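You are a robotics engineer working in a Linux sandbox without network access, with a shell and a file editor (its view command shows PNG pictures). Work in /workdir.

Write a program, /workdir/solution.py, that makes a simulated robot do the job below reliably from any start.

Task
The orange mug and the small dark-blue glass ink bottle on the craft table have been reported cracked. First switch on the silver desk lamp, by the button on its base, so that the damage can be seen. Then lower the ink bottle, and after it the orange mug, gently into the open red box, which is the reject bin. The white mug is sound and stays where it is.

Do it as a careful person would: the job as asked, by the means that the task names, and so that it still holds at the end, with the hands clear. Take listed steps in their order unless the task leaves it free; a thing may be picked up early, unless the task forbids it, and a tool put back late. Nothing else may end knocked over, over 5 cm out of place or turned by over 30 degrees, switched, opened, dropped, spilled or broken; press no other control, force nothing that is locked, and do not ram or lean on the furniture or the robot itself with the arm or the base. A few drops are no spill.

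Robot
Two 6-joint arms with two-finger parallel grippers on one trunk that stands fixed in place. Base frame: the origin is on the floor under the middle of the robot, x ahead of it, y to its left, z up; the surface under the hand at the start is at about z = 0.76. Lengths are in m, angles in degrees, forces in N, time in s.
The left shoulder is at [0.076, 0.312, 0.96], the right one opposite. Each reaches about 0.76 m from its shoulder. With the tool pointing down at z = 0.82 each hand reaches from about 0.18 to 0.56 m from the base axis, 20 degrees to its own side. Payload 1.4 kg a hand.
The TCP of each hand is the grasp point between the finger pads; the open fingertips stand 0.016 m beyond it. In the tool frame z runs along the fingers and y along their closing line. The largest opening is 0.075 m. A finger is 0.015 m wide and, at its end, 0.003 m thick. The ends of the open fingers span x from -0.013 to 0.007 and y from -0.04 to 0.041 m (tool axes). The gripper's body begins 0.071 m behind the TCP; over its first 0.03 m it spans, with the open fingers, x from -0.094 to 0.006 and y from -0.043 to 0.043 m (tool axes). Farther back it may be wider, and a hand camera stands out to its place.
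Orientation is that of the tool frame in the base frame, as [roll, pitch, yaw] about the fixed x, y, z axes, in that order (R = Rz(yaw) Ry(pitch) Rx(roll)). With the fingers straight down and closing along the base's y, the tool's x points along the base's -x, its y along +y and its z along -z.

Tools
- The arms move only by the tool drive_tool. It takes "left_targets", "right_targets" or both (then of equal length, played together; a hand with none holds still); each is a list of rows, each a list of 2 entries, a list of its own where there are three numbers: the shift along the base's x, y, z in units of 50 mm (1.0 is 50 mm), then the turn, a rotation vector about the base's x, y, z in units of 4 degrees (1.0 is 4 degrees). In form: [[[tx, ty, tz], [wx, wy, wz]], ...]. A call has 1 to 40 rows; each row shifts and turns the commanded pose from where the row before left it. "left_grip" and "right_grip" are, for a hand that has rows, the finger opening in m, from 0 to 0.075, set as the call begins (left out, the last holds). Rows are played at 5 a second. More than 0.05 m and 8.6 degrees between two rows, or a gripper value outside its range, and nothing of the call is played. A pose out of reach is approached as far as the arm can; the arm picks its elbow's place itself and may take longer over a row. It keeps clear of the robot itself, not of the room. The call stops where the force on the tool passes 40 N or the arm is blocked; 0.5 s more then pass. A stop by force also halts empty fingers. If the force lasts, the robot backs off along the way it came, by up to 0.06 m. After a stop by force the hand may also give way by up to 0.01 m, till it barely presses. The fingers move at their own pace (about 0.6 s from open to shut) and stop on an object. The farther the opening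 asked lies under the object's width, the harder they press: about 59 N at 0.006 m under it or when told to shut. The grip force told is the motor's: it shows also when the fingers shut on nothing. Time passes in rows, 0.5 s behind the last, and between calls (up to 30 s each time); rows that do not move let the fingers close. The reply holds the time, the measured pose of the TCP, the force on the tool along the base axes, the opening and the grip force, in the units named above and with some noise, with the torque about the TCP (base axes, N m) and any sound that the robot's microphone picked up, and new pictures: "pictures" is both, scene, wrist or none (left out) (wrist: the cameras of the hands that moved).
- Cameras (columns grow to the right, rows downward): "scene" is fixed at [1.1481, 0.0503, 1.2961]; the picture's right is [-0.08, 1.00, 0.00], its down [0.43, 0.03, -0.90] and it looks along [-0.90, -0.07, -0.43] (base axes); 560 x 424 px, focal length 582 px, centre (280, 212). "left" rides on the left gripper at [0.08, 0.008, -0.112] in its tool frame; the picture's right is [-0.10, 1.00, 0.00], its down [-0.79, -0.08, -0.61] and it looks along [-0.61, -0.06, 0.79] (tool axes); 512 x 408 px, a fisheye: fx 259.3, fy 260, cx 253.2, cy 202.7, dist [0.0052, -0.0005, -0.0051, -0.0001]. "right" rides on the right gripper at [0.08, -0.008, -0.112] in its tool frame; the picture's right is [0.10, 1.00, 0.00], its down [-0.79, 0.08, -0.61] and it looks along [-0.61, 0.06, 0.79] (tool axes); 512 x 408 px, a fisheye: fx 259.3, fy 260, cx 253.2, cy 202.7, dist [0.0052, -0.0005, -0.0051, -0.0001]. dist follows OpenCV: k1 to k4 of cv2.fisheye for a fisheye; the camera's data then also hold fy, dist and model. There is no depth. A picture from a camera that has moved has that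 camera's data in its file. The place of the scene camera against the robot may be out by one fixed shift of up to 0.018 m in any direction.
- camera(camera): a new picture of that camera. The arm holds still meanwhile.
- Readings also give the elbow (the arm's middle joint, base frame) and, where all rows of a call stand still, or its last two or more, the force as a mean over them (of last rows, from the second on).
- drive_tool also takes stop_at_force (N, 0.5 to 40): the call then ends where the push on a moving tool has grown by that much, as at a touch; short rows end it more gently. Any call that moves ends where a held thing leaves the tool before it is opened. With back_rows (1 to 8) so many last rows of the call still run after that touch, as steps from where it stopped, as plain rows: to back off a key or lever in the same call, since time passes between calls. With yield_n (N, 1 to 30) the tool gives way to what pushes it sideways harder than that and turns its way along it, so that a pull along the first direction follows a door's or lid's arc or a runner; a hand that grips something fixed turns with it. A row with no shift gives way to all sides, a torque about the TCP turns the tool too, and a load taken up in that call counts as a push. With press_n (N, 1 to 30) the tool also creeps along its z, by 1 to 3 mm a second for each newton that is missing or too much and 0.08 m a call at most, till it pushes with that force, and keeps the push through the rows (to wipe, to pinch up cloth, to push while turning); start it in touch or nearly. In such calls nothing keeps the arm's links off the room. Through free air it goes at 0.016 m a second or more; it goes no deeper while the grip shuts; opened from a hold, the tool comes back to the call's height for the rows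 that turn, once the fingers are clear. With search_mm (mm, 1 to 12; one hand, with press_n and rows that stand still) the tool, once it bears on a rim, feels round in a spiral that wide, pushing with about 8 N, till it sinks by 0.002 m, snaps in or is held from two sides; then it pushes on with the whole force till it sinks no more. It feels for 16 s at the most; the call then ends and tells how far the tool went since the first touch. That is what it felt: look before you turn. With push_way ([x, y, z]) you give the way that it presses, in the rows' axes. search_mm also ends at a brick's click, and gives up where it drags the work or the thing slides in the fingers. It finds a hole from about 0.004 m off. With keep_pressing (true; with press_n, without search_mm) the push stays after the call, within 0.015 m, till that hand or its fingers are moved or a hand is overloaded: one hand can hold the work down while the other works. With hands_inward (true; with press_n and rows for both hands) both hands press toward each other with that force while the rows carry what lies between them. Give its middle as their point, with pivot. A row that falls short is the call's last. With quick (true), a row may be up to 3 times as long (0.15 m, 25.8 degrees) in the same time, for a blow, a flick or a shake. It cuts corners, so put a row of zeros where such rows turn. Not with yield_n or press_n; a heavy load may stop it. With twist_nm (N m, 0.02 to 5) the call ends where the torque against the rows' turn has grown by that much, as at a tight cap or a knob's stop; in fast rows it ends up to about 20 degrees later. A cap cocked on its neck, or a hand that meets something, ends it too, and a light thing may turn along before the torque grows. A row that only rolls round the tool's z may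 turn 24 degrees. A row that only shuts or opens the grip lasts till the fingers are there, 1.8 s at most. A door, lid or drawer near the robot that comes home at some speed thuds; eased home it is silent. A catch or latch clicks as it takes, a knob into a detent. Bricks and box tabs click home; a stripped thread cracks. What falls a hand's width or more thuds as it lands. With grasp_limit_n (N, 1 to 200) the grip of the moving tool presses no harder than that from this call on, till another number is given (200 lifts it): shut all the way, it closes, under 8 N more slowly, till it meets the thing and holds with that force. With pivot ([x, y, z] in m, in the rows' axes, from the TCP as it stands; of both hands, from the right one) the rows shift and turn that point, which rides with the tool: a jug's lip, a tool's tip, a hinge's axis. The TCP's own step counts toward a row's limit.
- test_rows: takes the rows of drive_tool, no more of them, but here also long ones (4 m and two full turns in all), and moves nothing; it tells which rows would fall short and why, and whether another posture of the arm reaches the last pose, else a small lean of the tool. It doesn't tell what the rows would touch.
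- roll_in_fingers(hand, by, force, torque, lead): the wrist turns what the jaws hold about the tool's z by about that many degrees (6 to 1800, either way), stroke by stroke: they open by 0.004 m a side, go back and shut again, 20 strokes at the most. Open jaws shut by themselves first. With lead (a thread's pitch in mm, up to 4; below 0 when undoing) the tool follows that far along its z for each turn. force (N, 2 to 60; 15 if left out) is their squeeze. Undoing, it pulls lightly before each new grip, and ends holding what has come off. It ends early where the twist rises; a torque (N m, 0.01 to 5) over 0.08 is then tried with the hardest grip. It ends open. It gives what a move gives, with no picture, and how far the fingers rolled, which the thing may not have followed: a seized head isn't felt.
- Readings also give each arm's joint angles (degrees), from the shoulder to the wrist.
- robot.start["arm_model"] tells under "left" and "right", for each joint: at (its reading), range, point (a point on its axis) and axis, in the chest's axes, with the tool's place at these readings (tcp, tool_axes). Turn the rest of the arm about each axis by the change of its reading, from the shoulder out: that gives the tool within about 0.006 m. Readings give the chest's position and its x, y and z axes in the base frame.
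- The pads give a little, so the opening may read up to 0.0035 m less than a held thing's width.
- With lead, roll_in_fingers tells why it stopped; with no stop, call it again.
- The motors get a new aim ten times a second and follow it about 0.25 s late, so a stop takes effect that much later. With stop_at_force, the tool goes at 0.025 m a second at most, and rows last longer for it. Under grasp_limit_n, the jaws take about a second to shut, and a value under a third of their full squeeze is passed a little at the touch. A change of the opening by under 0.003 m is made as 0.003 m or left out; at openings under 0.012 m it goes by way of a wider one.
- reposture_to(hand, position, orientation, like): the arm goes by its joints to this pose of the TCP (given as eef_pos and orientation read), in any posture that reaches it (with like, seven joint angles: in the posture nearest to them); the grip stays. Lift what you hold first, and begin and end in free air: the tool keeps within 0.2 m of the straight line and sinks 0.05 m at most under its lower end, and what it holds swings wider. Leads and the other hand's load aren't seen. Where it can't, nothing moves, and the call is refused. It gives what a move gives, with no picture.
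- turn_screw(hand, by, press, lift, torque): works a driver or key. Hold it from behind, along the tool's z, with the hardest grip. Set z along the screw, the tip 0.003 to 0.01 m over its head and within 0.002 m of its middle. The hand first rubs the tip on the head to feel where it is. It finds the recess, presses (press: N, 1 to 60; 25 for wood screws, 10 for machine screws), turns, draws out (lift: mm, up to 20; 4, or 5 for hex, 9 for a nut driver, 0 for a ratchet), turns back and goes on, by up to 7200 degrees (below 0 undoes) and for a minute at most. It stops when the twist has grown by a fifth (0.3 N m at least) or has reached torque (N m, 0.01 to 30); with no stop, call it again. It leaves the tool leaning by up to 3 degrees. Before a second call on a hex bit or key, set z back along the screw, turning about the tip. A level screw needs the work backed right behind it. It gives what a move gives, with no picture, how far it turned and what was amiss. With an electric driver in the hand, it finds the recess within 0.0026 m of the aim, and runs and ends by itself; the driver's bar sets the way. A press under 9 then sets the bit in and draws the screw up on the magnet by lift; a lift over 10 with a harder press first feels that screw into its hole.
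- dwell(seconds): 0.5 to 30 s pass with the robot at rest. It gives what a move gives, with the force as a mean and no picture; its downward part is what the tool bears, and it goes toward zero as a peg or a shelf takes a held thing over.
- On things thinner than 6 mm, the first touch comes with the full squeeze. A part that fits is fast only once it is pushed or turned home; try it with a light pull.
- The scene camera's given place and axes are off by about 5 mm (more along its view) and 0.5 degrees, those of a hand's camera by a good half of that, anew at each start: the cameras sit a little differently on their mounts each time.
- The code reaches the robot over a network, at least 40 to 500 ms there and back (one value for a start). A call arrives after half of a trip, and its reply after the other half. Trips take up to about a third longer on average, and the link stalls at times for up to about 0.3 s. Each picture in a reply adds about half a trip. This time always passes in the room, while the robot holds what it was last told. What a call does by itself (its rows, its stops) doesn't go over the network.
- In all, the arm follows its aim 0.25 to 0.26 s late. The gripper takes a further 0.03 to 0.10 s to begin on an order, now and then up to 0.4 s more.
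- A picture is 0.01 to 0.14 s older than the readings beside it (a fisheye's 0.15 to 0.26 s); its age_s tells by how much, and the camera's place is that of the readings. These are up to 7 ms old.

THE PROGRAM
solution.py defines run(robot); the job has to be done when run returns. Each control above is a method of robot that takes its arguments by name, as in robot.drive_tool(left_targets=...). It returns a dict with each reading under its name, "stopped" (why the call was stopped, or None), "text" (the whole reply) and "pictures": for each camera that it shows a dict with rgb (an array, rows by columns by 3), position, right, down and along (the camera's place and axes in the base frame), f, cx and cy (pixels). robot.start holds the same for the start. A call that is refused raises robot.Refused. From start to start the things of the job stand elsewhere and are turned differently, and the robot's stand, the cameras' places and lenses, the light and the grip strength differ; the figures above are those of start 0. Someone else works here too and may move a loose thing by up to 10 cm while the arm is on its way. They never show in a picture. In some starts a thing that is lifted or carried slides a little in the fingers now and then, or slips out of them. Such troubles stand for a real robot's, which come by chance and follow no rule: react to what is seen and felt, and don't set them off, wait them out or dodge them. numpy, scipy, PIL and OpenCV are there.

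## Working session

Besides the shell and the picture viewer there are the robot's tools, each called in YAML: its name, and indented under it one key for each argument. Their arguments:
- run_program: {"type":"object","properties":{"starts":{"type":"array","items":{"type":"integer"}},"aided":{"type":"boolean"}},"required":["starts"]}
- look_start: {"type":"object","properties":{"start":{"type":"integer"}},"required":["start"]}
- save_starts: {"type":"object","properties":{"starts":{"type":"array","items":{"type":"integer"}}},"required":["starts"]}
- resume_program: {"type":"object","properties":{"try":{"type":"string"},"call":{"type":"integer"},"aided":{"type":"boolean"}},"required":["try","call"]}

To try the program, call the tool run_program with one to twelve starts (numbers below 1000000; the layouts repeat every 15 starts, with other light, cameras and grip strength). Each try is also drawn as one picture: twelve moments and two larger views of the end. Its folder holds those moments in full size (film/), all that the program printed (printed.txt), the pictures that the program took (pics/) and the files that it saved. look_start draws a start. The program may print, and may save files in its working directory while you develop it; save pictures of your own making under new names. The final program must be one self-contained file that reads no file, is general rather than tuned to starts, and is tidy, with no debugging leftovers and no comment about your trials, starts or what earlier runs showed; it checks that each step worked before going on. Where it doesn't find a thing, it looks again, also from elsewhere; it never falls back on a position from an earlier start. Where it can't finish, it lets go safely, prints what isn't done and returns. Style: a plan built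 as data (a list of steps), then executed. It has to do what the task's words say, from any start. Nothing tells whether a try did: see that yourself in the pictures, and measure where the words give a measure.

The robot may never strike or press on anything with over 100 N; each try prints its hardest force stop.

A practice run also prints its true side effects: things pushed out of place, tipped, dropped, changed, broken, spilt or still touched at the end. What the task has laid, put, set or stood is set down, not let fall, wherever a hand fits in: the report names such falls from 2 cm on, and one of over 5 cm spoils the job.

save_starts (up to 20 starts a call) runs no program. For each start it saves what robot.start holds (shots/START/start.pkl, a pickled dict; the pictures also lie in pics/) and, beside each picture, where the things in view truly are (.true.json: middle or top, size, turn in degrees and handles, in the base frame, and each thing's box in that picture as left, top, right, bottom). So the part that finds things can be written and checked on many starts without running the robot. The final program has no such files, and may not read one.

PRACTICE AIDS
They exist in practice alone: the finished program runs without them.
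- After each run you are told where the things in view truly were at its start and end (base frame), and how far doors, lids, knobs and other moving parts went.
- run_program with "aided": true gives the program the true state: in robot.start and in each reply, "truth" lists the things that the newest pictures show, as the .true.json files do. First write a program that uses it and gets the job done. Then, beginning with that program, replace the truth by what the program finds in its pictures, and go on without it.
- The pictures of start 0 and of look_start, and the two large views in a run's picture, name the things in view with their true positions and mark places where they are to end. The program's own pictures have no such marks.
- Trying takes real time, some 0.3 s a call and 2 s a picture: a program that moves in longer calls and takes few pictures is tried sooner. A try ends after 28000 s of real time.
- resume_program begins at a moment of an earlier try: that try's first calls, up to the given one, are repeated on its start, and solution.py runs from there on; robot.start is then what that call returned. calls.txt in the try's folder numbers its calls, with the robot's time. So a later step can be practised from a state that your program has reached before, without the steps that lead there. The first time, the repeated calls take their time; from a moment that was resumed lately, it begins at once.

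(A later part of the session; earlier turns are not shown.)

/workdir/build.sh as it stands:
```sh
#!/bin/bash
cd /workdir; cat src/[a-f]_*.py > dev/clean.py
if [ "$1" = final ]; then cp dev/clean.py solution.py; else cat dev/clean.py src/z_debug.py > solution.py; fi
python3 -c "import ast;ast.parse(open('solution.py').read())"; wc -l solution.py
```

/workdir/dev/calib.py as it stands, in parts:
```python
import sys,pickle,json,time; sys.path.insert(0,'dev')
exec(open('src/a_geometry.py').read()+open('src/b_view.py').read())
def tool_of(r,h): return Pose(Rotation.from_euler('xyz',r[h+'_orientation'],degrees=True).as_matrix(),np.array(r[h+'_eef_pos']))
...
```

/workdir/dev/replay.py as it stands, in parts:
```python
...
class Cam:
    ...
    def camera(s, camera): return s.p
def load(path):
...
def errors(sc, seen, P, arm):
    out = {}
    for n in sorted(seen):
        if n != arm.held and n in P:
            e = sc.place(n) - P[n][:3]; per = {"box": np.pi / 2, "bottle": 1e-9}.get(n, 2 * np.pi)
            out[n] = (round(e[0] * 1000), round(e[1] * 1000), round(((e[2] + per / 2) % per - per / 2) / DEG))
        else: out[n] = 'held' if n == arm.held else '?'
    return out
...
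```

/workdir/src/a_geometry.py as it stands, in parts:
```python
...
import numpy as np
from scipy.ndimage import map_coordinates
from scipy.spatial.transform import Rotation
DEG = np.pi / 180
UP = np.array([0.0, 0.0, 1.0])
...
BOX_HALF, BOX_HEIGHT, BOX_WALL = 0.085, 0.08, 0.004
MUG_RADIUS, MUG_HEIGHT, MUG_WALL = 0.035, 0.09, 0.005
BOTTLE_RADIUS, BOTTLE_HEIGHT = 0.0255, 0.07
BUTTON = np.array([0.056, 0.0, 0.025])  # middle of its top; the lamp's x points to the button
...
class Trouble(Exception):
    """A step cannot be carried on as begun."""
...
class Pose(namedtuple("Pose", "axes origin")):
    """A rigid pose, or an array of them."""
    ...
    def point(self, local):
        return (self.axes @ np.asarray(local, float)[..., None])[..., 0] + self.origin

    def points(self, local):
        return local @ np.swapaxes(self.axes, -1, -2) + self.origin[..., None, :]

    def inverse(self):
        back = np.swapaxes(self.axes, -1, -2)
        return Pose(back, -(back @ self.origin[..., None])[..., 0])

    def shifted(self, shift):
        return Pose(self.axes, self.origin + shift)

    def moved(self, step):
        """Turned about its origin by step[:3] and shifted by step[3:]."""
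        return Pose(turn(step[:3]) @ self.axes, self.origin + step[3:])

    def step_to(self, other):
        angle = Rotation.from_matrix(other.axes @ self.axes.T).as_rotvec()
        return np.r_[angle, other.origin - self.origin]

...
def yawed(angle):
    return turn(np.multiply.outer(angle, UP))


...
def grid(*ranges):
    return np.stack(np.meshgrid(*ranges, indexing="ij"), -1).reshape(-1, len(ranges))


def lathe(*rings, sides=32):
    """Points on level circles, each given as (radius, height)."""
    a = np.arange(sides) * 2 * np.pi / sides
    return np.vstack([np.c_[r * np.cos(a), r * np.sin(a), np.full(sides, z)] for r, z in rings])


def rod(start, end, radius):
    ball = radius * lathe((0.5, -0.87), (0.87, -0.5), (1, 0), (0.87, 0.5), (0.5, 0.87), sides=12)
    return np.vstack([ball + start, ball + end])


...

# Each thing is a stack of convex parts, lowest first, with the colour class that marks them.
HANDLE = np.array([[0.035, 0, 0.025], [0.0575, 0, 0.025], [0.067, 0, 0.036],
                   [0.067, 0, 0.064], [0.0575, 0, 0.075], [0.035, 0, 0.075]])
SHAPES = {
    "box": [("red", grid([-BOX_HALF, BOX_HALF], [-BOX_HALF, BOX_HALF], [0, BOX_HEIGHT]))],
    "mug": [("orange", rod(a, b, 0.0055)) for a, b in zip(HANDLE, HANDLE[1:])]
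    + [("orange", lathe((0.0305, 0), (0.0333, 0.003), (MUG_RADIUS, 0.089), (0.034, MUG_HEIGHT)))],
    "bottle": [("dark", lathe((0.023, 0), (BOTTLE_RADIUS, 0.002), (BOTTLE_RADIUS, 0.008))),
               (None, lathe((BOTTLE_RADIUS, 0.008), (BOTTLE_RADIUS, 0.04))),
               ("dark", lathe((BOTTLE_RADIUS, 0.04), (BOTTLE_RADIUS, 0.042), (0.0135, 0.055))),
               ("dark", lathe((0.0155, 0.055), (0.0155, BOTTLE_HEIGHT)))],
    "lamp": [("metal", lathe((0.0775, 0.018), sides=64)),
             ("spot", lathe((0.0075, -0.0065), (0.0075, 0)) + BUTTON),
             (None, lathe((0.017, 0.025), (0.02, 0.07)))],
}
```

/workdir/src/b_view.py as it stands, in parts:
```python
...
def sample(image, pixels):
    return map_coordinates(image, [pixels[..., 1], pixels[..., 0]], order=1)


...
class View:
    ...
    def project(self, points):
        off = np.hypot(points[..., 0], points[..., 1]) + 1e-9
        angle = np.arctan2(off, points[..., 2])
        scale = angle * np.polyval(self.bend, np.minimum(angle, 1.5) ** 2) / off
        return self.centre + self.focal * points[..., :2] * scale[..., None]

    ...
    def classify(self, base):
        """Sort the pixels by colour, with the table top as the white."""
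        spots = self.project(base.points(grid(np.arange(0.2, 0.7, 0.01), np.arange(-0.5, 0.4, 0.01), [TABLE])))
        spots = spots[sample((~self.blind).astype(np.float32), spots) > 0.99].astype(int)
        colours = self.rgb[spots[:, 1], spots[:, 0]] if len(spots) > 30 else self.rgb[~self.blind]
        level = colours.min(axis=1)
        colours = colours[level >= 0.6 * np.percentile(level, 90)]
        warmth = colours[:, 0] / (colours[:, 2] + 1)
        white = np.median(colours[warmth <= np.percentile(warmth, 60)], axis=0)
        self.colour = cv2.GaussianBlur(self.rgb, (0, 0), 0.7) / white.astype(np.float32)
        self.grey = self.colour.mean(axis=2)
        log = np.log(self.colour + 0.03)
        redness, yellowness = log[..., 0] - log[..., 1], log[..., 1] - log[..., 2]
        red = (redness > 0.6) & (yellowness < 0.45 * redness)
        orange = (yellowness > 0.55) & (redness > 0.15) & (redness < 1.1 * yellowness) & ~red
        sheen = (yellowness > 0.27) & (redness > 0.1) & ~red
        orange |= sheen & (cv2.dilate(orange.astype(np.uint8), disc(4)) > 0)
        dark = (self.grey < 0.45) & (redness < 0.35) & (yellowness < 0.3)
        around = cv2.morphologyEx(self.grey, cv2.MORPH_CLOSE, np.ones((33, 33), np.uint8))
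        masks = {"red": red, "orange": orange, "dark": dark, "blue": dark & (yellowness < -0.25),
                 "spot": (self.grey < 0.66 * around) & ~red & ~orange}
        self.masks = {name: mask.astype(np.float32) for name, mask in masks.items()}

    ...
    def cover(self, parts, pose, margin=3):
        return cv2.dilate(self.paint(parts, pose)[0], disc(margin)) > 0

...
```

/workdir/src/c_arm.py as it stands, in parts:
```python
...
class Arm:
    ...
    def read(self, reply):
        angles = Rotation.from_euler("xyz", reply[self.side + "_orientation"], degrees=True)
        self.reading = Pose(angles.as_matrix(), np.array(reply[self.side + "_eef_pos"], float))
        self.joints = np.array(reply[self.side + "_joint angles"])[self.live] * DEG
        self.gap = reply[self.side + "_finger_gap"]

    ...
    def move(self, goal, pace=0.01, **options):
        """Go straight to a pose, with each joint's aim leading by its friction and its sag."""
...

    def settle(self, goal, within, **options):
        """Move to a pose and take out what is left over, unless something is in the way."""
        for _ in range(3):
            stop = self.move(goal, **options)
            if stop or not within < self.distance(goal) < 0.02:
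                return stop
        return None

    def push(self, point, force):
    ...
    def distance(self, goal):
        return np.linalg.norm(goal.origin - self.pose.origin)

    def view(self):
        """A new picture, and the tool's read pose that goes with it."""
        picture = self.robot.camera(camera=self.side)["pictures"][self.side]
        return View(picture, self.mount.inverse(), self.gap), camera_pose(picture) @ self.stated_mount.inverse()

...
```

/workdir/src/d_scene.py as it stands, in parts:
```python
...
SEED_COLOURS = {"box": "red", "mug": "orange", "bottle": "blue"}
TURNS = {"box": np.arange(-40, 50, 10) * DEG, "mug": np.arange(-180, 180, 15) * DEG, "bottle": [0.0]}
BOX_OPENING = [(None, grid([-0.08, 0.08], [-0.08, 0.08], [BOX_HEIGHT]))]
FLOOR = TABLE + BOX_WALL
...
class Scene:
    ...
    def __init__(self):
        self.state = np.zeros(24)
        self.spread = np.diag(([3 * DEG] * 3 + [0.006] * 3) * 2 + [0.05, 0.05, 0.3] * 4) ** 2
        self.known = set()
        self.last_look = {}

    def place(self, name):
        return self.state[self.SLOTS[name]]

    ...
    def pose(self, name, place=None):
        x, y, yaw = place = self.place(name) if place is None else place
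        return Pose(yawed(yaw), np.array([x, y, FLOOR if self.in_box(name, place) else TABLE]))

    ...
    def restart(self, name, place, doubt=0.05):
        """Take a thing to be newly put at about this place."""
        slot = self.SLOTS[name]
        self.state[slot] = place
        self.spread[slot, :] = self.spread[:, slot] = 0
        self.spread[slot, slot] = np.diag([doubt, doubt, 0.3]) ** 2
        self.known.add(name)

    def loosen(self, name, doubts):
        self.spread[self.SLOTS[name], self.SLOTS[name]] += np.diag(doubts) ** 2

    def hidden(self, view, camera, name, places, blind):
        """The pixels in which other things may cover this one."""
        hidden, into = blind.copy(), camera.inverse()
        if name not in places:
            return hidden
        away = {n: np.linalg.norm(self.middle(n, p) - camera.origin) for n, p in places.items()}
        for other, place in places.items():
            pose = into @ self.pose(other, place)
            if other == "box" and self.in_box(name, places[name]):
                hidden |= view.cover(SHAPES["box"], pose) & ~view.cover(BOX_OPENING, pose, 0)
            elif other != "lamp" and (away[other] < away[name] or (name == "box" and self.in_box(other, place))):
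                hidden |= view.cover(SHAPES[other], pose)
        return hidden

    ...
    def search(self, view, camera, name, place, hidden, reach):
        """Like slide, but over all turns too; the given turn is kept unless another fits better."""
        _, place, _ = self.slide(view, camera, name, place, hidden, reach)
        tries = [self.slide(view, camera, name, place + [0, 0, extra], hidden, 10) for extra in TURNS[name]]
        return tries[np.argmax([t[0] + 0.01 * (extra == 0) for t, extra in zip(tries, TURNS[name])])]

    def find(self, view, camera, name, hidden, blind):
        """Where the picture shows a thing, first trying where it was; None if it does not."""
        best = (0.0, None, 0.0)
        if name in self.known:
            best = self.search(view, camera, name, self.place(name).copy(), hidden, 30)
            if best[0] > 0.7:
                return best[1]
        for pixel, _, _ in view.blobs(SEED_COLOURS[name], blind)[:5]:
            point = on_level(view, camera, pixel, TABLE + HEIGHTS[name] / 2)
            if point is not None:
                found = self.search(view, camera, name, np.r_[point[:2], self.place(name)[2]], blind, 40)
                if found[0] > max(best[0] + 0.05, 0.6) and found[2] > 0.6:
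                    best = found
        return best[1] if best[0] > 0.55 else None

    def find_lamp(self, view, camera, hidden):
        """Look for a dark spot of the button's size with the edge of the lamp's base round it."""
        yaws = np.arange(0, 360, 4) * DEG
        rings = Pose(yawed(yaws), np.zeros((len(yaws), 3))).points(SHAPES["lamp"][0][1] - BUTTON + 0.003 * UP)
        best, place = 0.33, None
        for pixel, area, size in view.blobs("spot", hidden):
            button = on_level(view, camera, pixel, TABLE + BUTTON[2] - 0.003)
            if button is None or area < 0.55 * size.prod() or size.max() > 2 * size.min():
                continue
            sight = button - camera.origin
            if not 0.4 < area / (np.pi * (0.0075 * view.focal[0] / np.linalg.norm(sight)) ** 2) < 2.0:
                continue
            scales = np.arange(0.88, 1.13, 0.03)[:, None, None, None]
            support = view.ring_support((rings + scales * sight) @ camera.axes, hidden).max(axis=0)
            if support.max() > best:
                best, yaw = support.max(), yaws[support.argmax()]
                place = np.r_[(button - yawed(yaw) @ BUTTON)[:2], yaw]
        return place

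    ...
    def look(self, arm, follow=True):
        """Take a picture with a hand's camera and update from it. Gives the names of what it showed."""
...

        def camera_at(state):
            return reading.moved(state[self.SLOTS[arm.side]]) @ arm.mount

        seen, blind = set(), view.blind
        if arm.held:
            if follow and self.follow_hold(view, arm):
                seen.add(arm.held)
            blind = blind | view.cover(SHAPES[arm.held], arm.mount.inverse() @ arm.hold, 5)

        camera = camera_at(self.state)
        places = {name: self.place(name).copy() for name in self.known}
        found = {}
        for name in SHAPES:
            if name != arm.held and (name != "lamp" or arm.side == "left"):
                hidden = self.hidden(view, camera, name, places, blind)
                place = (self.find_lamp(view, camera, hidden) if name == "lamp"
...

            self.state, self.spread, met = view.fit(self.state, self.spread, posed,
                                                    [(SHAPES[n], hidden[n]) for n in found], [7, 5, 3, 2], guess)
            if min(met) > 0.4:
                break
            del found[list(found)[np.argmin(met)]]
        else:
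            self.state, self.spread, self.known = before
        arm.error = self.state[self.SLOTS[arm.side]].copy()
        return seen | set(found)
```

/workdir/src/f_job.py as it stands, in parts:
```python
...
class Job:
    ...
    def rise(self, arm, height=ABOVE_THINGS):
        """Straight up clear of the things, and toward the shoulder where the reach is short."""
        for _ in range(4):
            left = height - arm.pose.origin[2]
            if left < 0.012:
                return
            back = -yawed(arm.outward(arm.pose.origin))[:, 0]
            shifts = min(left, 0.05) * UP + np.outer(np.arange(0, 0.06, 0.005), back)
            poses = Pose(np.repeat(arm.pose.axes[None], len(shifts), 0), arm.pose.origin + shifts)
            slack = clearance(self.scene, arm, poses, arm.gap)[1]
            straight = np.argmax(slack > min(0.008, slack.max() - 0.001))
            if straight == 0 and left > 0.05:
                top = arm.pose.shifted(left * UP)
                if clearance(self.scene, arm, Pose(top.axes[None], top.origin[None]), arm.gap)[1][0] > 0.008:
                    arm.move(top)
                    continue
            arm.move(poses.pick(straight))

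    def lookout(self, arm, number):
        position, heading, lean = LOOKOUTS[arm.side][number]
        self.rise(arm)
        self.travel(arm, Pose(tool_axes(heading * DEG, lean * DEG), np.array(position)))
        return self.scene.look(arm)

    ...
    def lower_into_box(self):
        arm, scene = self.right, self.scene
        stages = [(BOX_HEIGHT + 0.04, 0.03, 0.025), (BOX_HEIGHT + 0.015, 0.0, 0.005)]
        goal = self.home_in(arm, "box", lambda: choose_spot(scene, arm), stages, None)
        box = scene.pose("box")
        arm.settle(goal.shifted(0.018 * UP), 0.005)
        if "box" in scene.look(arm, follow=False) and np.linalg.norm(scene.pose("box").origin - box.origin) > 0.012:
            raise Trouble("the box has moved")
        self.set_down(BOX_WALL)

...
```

```bash
cd /workdir && python3 - <<'EOF'
s=open('src/a_geometry.py').read()
a=s.index("# Each thing is a stack"); 
s=s[:a]+'''# Each thing is a stack of convex parts, lowest first, with the colour class that marks them.
SHAPES = {
    "box": [("red", grid([-BOX_HALF, BOX_HALF], [-BOX_HALF, BOX_HALF], [0, BOX_HEIGHT]))],
    "mug": [("orange", lathe((0.0305, 0), (0.0333, 0.003), (MUG_RADIUS, 0.089), (0.034, MUG_HEIGHT)))],
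    "bottle": [("dark", lathe((0.023, 0), (BOTTLE_RADIUS, 0.002), (BOTTLE_RADIUS, 0.008))),
               (None, lathe((BOTTLE_RADIUS, 0.008), (BOTTLE_RADIUS, 0.04))),
               ("dark", lathe((BOTTLE_RADIUS, 0.04), (BOTTLE_RADIUS, 0.042), (0.0135, 0.055))),
               ("dark", lathe((0.0155, 0.055), (0.0155, BOTTLE_HEIGHT)))],
    "lamp": [("metal", lathe((0.0775, 0.018), sides=64)),
             ("spot", lathe((0.0075, -0.0065), (0.0075, 0)) + BUTTON),
             (None, lathe((0.017, 0.025), (0.02, 0.07)))],
}
HANDLE = np.array([[0.035, 0, 0.025], [0.0575, 0, 0.025], [0.067, 0, 0.036],
                   [0.067, 0, 0.064], [0.0575, 0, 0.075], [0.035, 0, 0.075]])
COVERS = dict(SHAPES, mug=SHAPES["mug"] + [(None, rod(a, b, 0.0055)) for a, b in zip(HANDLE, HANDLE[1:])])
'''
open('src/a_geometry.py','w').write(s)

s=open('src/b_view.py').read()
a=s.index("        red = (redness > 0.6)"); b=s.index("        self.masks = {name")
s=s[:a]+'''        red = (redness > 0.6) & (yellowness < 0.45 * redness) & (yellowness > -0.25)
        orange = (yellowness > 0.55) & (redness > 0.15) & (redness < 1.1 * yellowness) & ~red
        depth, apart = (cv2.distanceTransform(m.astype(np.uint8), cv2.DIST_L2, 3) for m in (orange, ~orange))
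        orange |= (yellowness > 0.2) & (redness > 0.13) & ~red & (apart < 4 + 0.5 * depth.max())  # its sheen
        blue = (self.grey < 0.45) & (yellowness < -0.25)
        dark = blue | (self.grey < 0.45) & (np.abs(redness) < 0.35) & (yellowness < 0.3)
        around = cv2.morphologyEx(self.grey, cv2.MORPH_CLOSE, np.ones((33, 33), np.uint8))
        masks = {"red": red, "orange": orange, "dark": dark, "blue": blue,
                 "spot": (self.grey < 0.5 * around) & ~red & ~orange}
'''+s[b:]
open('src/b_view.py','w').write(s)

s=open('src/d_scene.py').read()
s=s.replace('''TURNS = {"box": np.arange(-40, 50, 10) * DEG, "mug": np.arange(-180, 180, 15) * DEG, "bottle": [0.0]}
''','''TURNS = {"box": np.arange(-40, 50, 10) * DEG, "mug": [0.0], "bottle": [0.0]}
ALL_ROUND = np.arange(0, 360, 4) * DEG
FARTHEST_MOVE = 0.16
''')
s=s.replace("        self.last_look = {}\n","        self.last_look = {}\n        self.handle_votes = np.zeros(len(ALL_ROUND))\n")
s=s.replace('''        self.known.add(name)

''','''        self.known.add(name)
        if name == "mug":
            self.handle_votes = 0.01 * np.cos(ALL_ROUND - place[2])

''',1)
s=s.replace("hidden |= view.cover(SHAPES[other], pose)","hidden |= view.cover(COVERS[other], pose)")
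s=s.replace("view.cover(SHAPES[arm.held], arm.mount.inverse() @ arm.hold, 5)","view.cover(COVERS[arm.held], arm.mount.inverse() @ arm.hold, 5)")
s=s.replace('''            if point is not None:
                found''','''            if point is not None and self.may_be_at(name, point):
                found''')
s=s.replace('''    def find_lamp(''','''    def may_be_at(self, name, point):
        return name not in self.known or np.linalg.norm(point[:2] - self.place(name)[:2]) < FARTHEST_MOVE

    def find_handle(self, view, camera, hidden):
        """Turn the mug to where the pictures so far show its handle best."""
        mug = camera.inverse() @ Pose(np.eye(3), self.pose("mug").origin)
        line = np.vstack([np.linspace(a, b, 4, endpoint=False) for a, b in zip(HANDLE, HANDLE[1:])])
        pixels = view.project(mug.points(line @ yawed(-ALL_ROUND)))
        clear = sample((~(hidden | view.cover(SHAPES["mug"], mug, 2))).astype(np.float32), pixels)
        votes = np.mean((sample(view.masks["orange"], pixels) - 0.4) * clear, axis=1)
        self.handle_votes = 0.85 * self.handle_votes + gaussian_filter1d(votes, 1, mode="wrap")
        self.place("mug")[2] = ALL_ROUND[self.handle_votes.argmax()]

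    def find_lamp(''')
s=s.replace('''        yaws = np.arange(0, 360, 4) * DEG
        rings = Pose(yawed(yaws), np.zeros((len(yaws), 3))).points(SHAPES["lamp"][0][1] - BUTTON + 0.003 * UP)
''','''        rings = (SHAPES["lamp"][0][1] - BUTTON + 0.003 * UP) @ yawed(-ALL_ROUND)
''')
s=s.replace("yaws[support.argmax()]","ALL_ROUND[support.argmax()]")
s=s.replace('''            sight = button - camera.origin
            if not 0.4''','''            sight = button - camera.origin
            if not self.may_be_at("lamp", button):
                continue
            if not 0.4''')
s=s.replace('''        arm.error = self.state[self.SLOTS[arm.side]].copy()
''','''        arm.error = self.state[self.SLOTS[arm.side]].copy()
        if "mug" in found:
            self.find_handle(view, camera_at(self.state), hidden["mug"])
''')
open('src/d_scene.py','w').write(s)
s=open('src/a_geometry.py').read()
s=s.replace("from scipy.ndimage import map_coordinates","from scipy.ndimage import gaussian_filter1d, map_coordinates")
open('src/a_geometry.py','w').write(s)
EOF
cat > dev/seq.py <<'EOF'
# replays a run's looks in sequence, carrying the handle votes; prints errors
from replay import *
import time
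for r in sys.argv[1:]:
  for run in sorted(glob.glob(f'/workdir/runs/{r}')):
    votes = None; print('==', run)
    for path in sorted(glob.glob(run + '/look*.pkl')):
        sc, arm, d = load(path)
        if votes is not None: sc.handle_votes = votes
        t = time.time(); seen = sc.look(arm, **d['k']); votes = sc.handle_votes
        print(path[-7:-4], arm.side[0], arm.held or '', *[f'{k}{v}' for k, v in errors(sc, seen, d['truth'], arm).items()], '%.1f' % (time.time() - t))
EOF
./build.sh; cd dev; python3 seq.py '010_*'
```

```text
1268 solution.py
== /workdir/runs/010_start0
005 r  bottle(9, -7, 0) box(9, -9, 1) 0.1
007 r  bottle(9, -7, 0) box(8, -9, 0) mug(9, -8, 171) 0.1
009 l  bottle(7, -4, 0) box(8, -5, 1) lamp(6, -1, 0) mug(7, -4, -1) 0.2
011 l  bottle(7, -4, 0) box(8, -6, 1) lamp(6, -1, 1) mug(7, -4, -1) 0.2
013 l  bottle(7, -4, 0) box(7, -6, 0) lamp(5, -1, 0) mug(6, -4, -1) 0.2
015 l  bottle(7, -5, 0) box(7, -6, 0) lamp(6, -2, 0) mug(6, -5, -1) 0.2
017 l  bottle(7, -5, 0) box(6, -6, 0) lamp(6, -2, 0) mug(6, -5, -1) 0.2
019 l  bottle(7, -5, 0) box(6, -7, 0) lamp(6, -2, 0) mug(6, -5, -1) 0.1
021 l  bottle(7, -5, 0) box(6, -7, 0) lamp(6, -3, 0) mug(6, -6, -1) 0.2
023 l  bottle(7, -5, 0) box(6, -7, 0) lamp(7, -2, 0) mug(6, -6, -1) 0.2
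025 l  bottle(7, -5, 0) box(6, -7, 0) lamp(6, -3, -1) mug(6, -6, -1) 0.2
027 l  bottle(7, -6, 0) box(5, -7, 0) lamp(7, -3, 0) mug(6, -6, -1) 0.2
== /workdir/runs/010_start3
004 r  bottle(17, 10, 0) box(0, 5, -3) 0.2
006 r  bottle(-2, 11, 0) box(1, 8, 1) mug(0, 12, 3) 0.1
008 l  bottle(5, 2, 0) box(6, 0, 0) lamp(3, 6, 1) mug(6, 3, -1) 0.2
010 l  bottle(5, 2, 0) box(6, 0, 0) lamp(4, 6, 1) mug(7, 3, -1) 0.1
012 l  bottle(5, 2, 0) box(6, 0, 0) lamp(3, 6, 1) mug(7, 3, -1) 0.2
014 l  bottle(5, 2, 0) box(6, 0, 0) lamp(3, 6, 1) mug(7, 3, -1) 0.1
016 l  bottle(5, 1, 0) box(5, 0, 0) lamp(4, 6, 1) mug(7, 2, -1) 0.2
018 l  bottle(5, 2, 0) lamp(4, 5, 1) 0.1
030 r  bottle(5, 2, 0) box(6, 1, 0) mug(6, 2, -1) 0.1
032 r  bottle(6, 2, 0) mug(6, 3, -1) 0.2
035 r  bottle(6, 2, 0) mug(6, 3, -1) 0.1
038 r bottle bottleheld box(6, 1, 1) mug(6, 3, -1) 0.1
040 r bottle bottleheld box(7, 1, 0) mug(6, 4, -1) 0.2
042 r bottle bottleheld box(7, 1, 1) mug(6, 4, -1) 0.2
044 r bottle box(7, 1, 1) mug(-8, 16, -21) 0.2
053 r  bottle(6, 1, 0) box(5, 2, 1) mug(1, 8, -21) 0.1
055 r  bottle(6, 2, 0) box(6, 1, 1) mug(6, 5, -21) 0.1
057 r  bottle(6, 1, 0) box(6, 1, 1) mug(5, 3, -1) 0.1
059 r  bottle(7, 1, 0) box(6, 1, 1) mug(4, 4, -1) 0.1
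061 r  box(8, 1, 1) mug(5, 4, -1) 0.1
063 r  mug(6, 3, -1) 0.1
066 r  box(7, 1, 1) mug(5, 4, -1) 0.1
068 r  box(8, 2, 1) mug(6, 3, -1) 0.1
070 r  box(7, 1, 1) mug(6, 3, -1) 0.1
072 r  mug(6, 2, -1) 0.1
075 r  box(7, 1, 0) mug(6, 3, -1) 0.1
077 r  box(6, 2, 1) mug(3, 5, -1) 0.1
081 r  mug(4, 4, -1) 0.1
083 r  mug(3, 4, -1) 0.1
086 r mug mugheld 0.0
088 r mug box(6, 3, 1) mugheld 0.1
090 r mug box(6, 3, 1) mugheld 0.1
092 r mug box(6, 3, 1) mugheld 0.1
094 r mug box(6, 3, 1) mugheld 0.1
096 r mug box(6, 3, 1) 0.1
101 r mug box(6, 3, 0) mugheld 0.1
103 r mug box(6, 3, 1) mugheld 0.1
107 r mug box(6, 3, 1) mugheld 0.1
109 r mug box(6, 3, 1) 0.1
118 r  box(7, 0, 0) 0.2
120 r  box(6, 1, -1) mug(9, 0, 18) 0.1
```

```bash
cd /workdir && python3 dev/replay.py 010_start3:44,118,120,96,63,86
```

```text
010_start3 44 {'box': (7, 1, 1), 'mug': (-8, 16, -21)}
010_start3 118 {'box': (7, 0, 0)}
010_start3 120 {'box': (6, 1, -1), 'mug': (9, 0, 2)}
010_start3 96 {'box': (6, 3, 1)}
010_start3 63 {'mug': (6, 3, -1)}
010_start3 86 {'mug': 'held'}
```

View /workdir/dev/g.png

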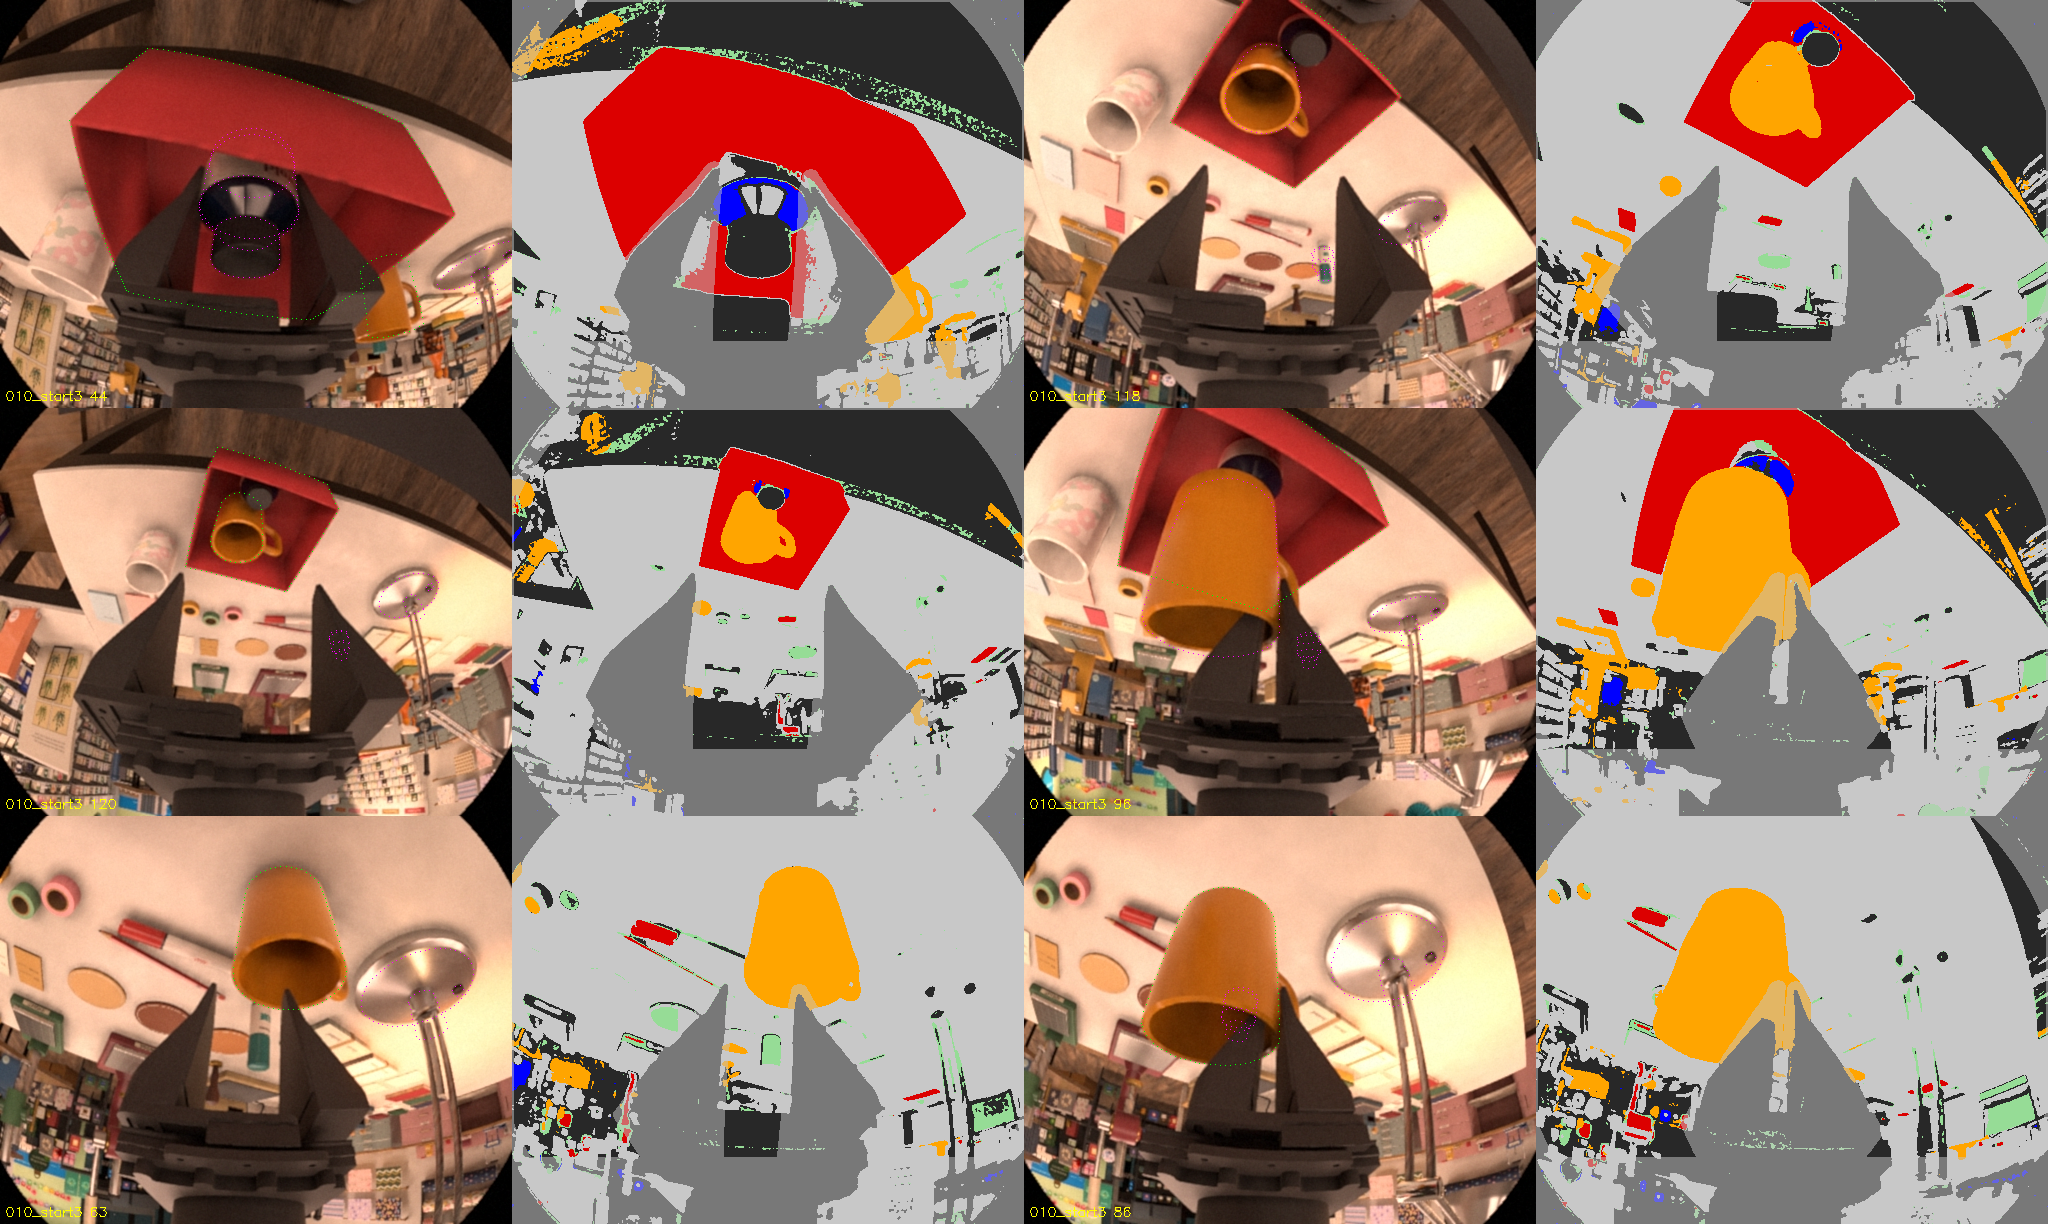

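```bash
cd /workdir && python3 - <<'EOF'
s=open('src/d_scene.py').read()
s=s.replace('''        return best[1] if best[0] > 0.55 else None''','''        return best[1] if best[0] > 0.55 else None''')
s=s.replace('''            best = self.search(view, camera, name, self.place(name).copy(), hidden, 30)
            if best[0] > 0.7:
                return best[1]
''','''            near = self.search(view, camera, name, self.place(name).copy(), hidden, 30)
            if near[2] > (0.25 if name == "box" else 0.45):
                best = near
            if best[0] > 0.7:
                return best[1]
''')
open('src/d_scene.py','w').write(s)
s=open('src/f_job.py').read()
s=s.replace('''    def lookout(''','''    def descend(self, arm, goal):
        """Go down to a pose in short stages, so that anything in the way is met softly."""
        start = arm.pose
        step = start.step_to(goal)
        count = int(abs(step[5]) / 0.032) + 1
        for k in range(count):
            stage = start.moved(step * (k + 1) / count)
            if arm.move(stage) or arm.pose.origin[2] > stage.origin[2] + 0.011:
                raise Trouble(f"something is in the way of the {arm.side} hand")

    def lookout(''')
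s=s.replace('''        for _ in range(4):
            arm.settle(goal, 0.004)
''','''        self.descend(arm, goal)
        for _ in range(4):
            arm.settle(goal, 0.004)
''')
s=s.replace("arm.settle(goal.shifted(0.018 * UP), 0.005)","self.descend(arm, goal.shifted(0.018 * UP))\n        arm.settle(goal.shifted(0.018 * UP), 0.005)")
open('src/f_job.py','w').write(s)
s=open('src/c_arm.py').read()
s=s.replace('''        for _ in range(3):
            stop = self.move(goal, **options)
            if stop or not within < self.distance(goal) < 0.02:
                return stop
        return None
''','''        for attempt in range(3):
            if self.distance(goal) < within or (attempt and self.distance(goal) > 0.02):
                break
            stop = self.move(goal)
            if stop:
                return stop
        return None
''').replace("def settle(self, goal, within, **options):","def settle(self, goal, within):")
open('src/c_arm.py','w').write(s)
EOF
cat > dev/brief.py <<'EOF'
import sys, glob, re
for r in sys.argv[1:]:
  for run in sorted(glob.glob(f'/workdir/runs/{r}')):
    print('==', run.split('/')[-1]); last = ''
    for l in open(run + '/printed.txt'):
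        l = l.rstrip()
        if re.search('Trouble|TRUL|TRUE|glow|Not done|stopped|reach|not seen|Error|TILT|left the|thud|crack', l) or ('heard' in l and 'click' not in l): print('  ', last if not l.startswith('#') else '', re.sub(r'err \[.*?\] \[.*?\]|F \[.*?\]|sag \[.*?\]', '', l)[:190])
        if l.startswith('#'): last = l.split()[0]
EOF
./build.sh
```

```text
1284 solution.py
```

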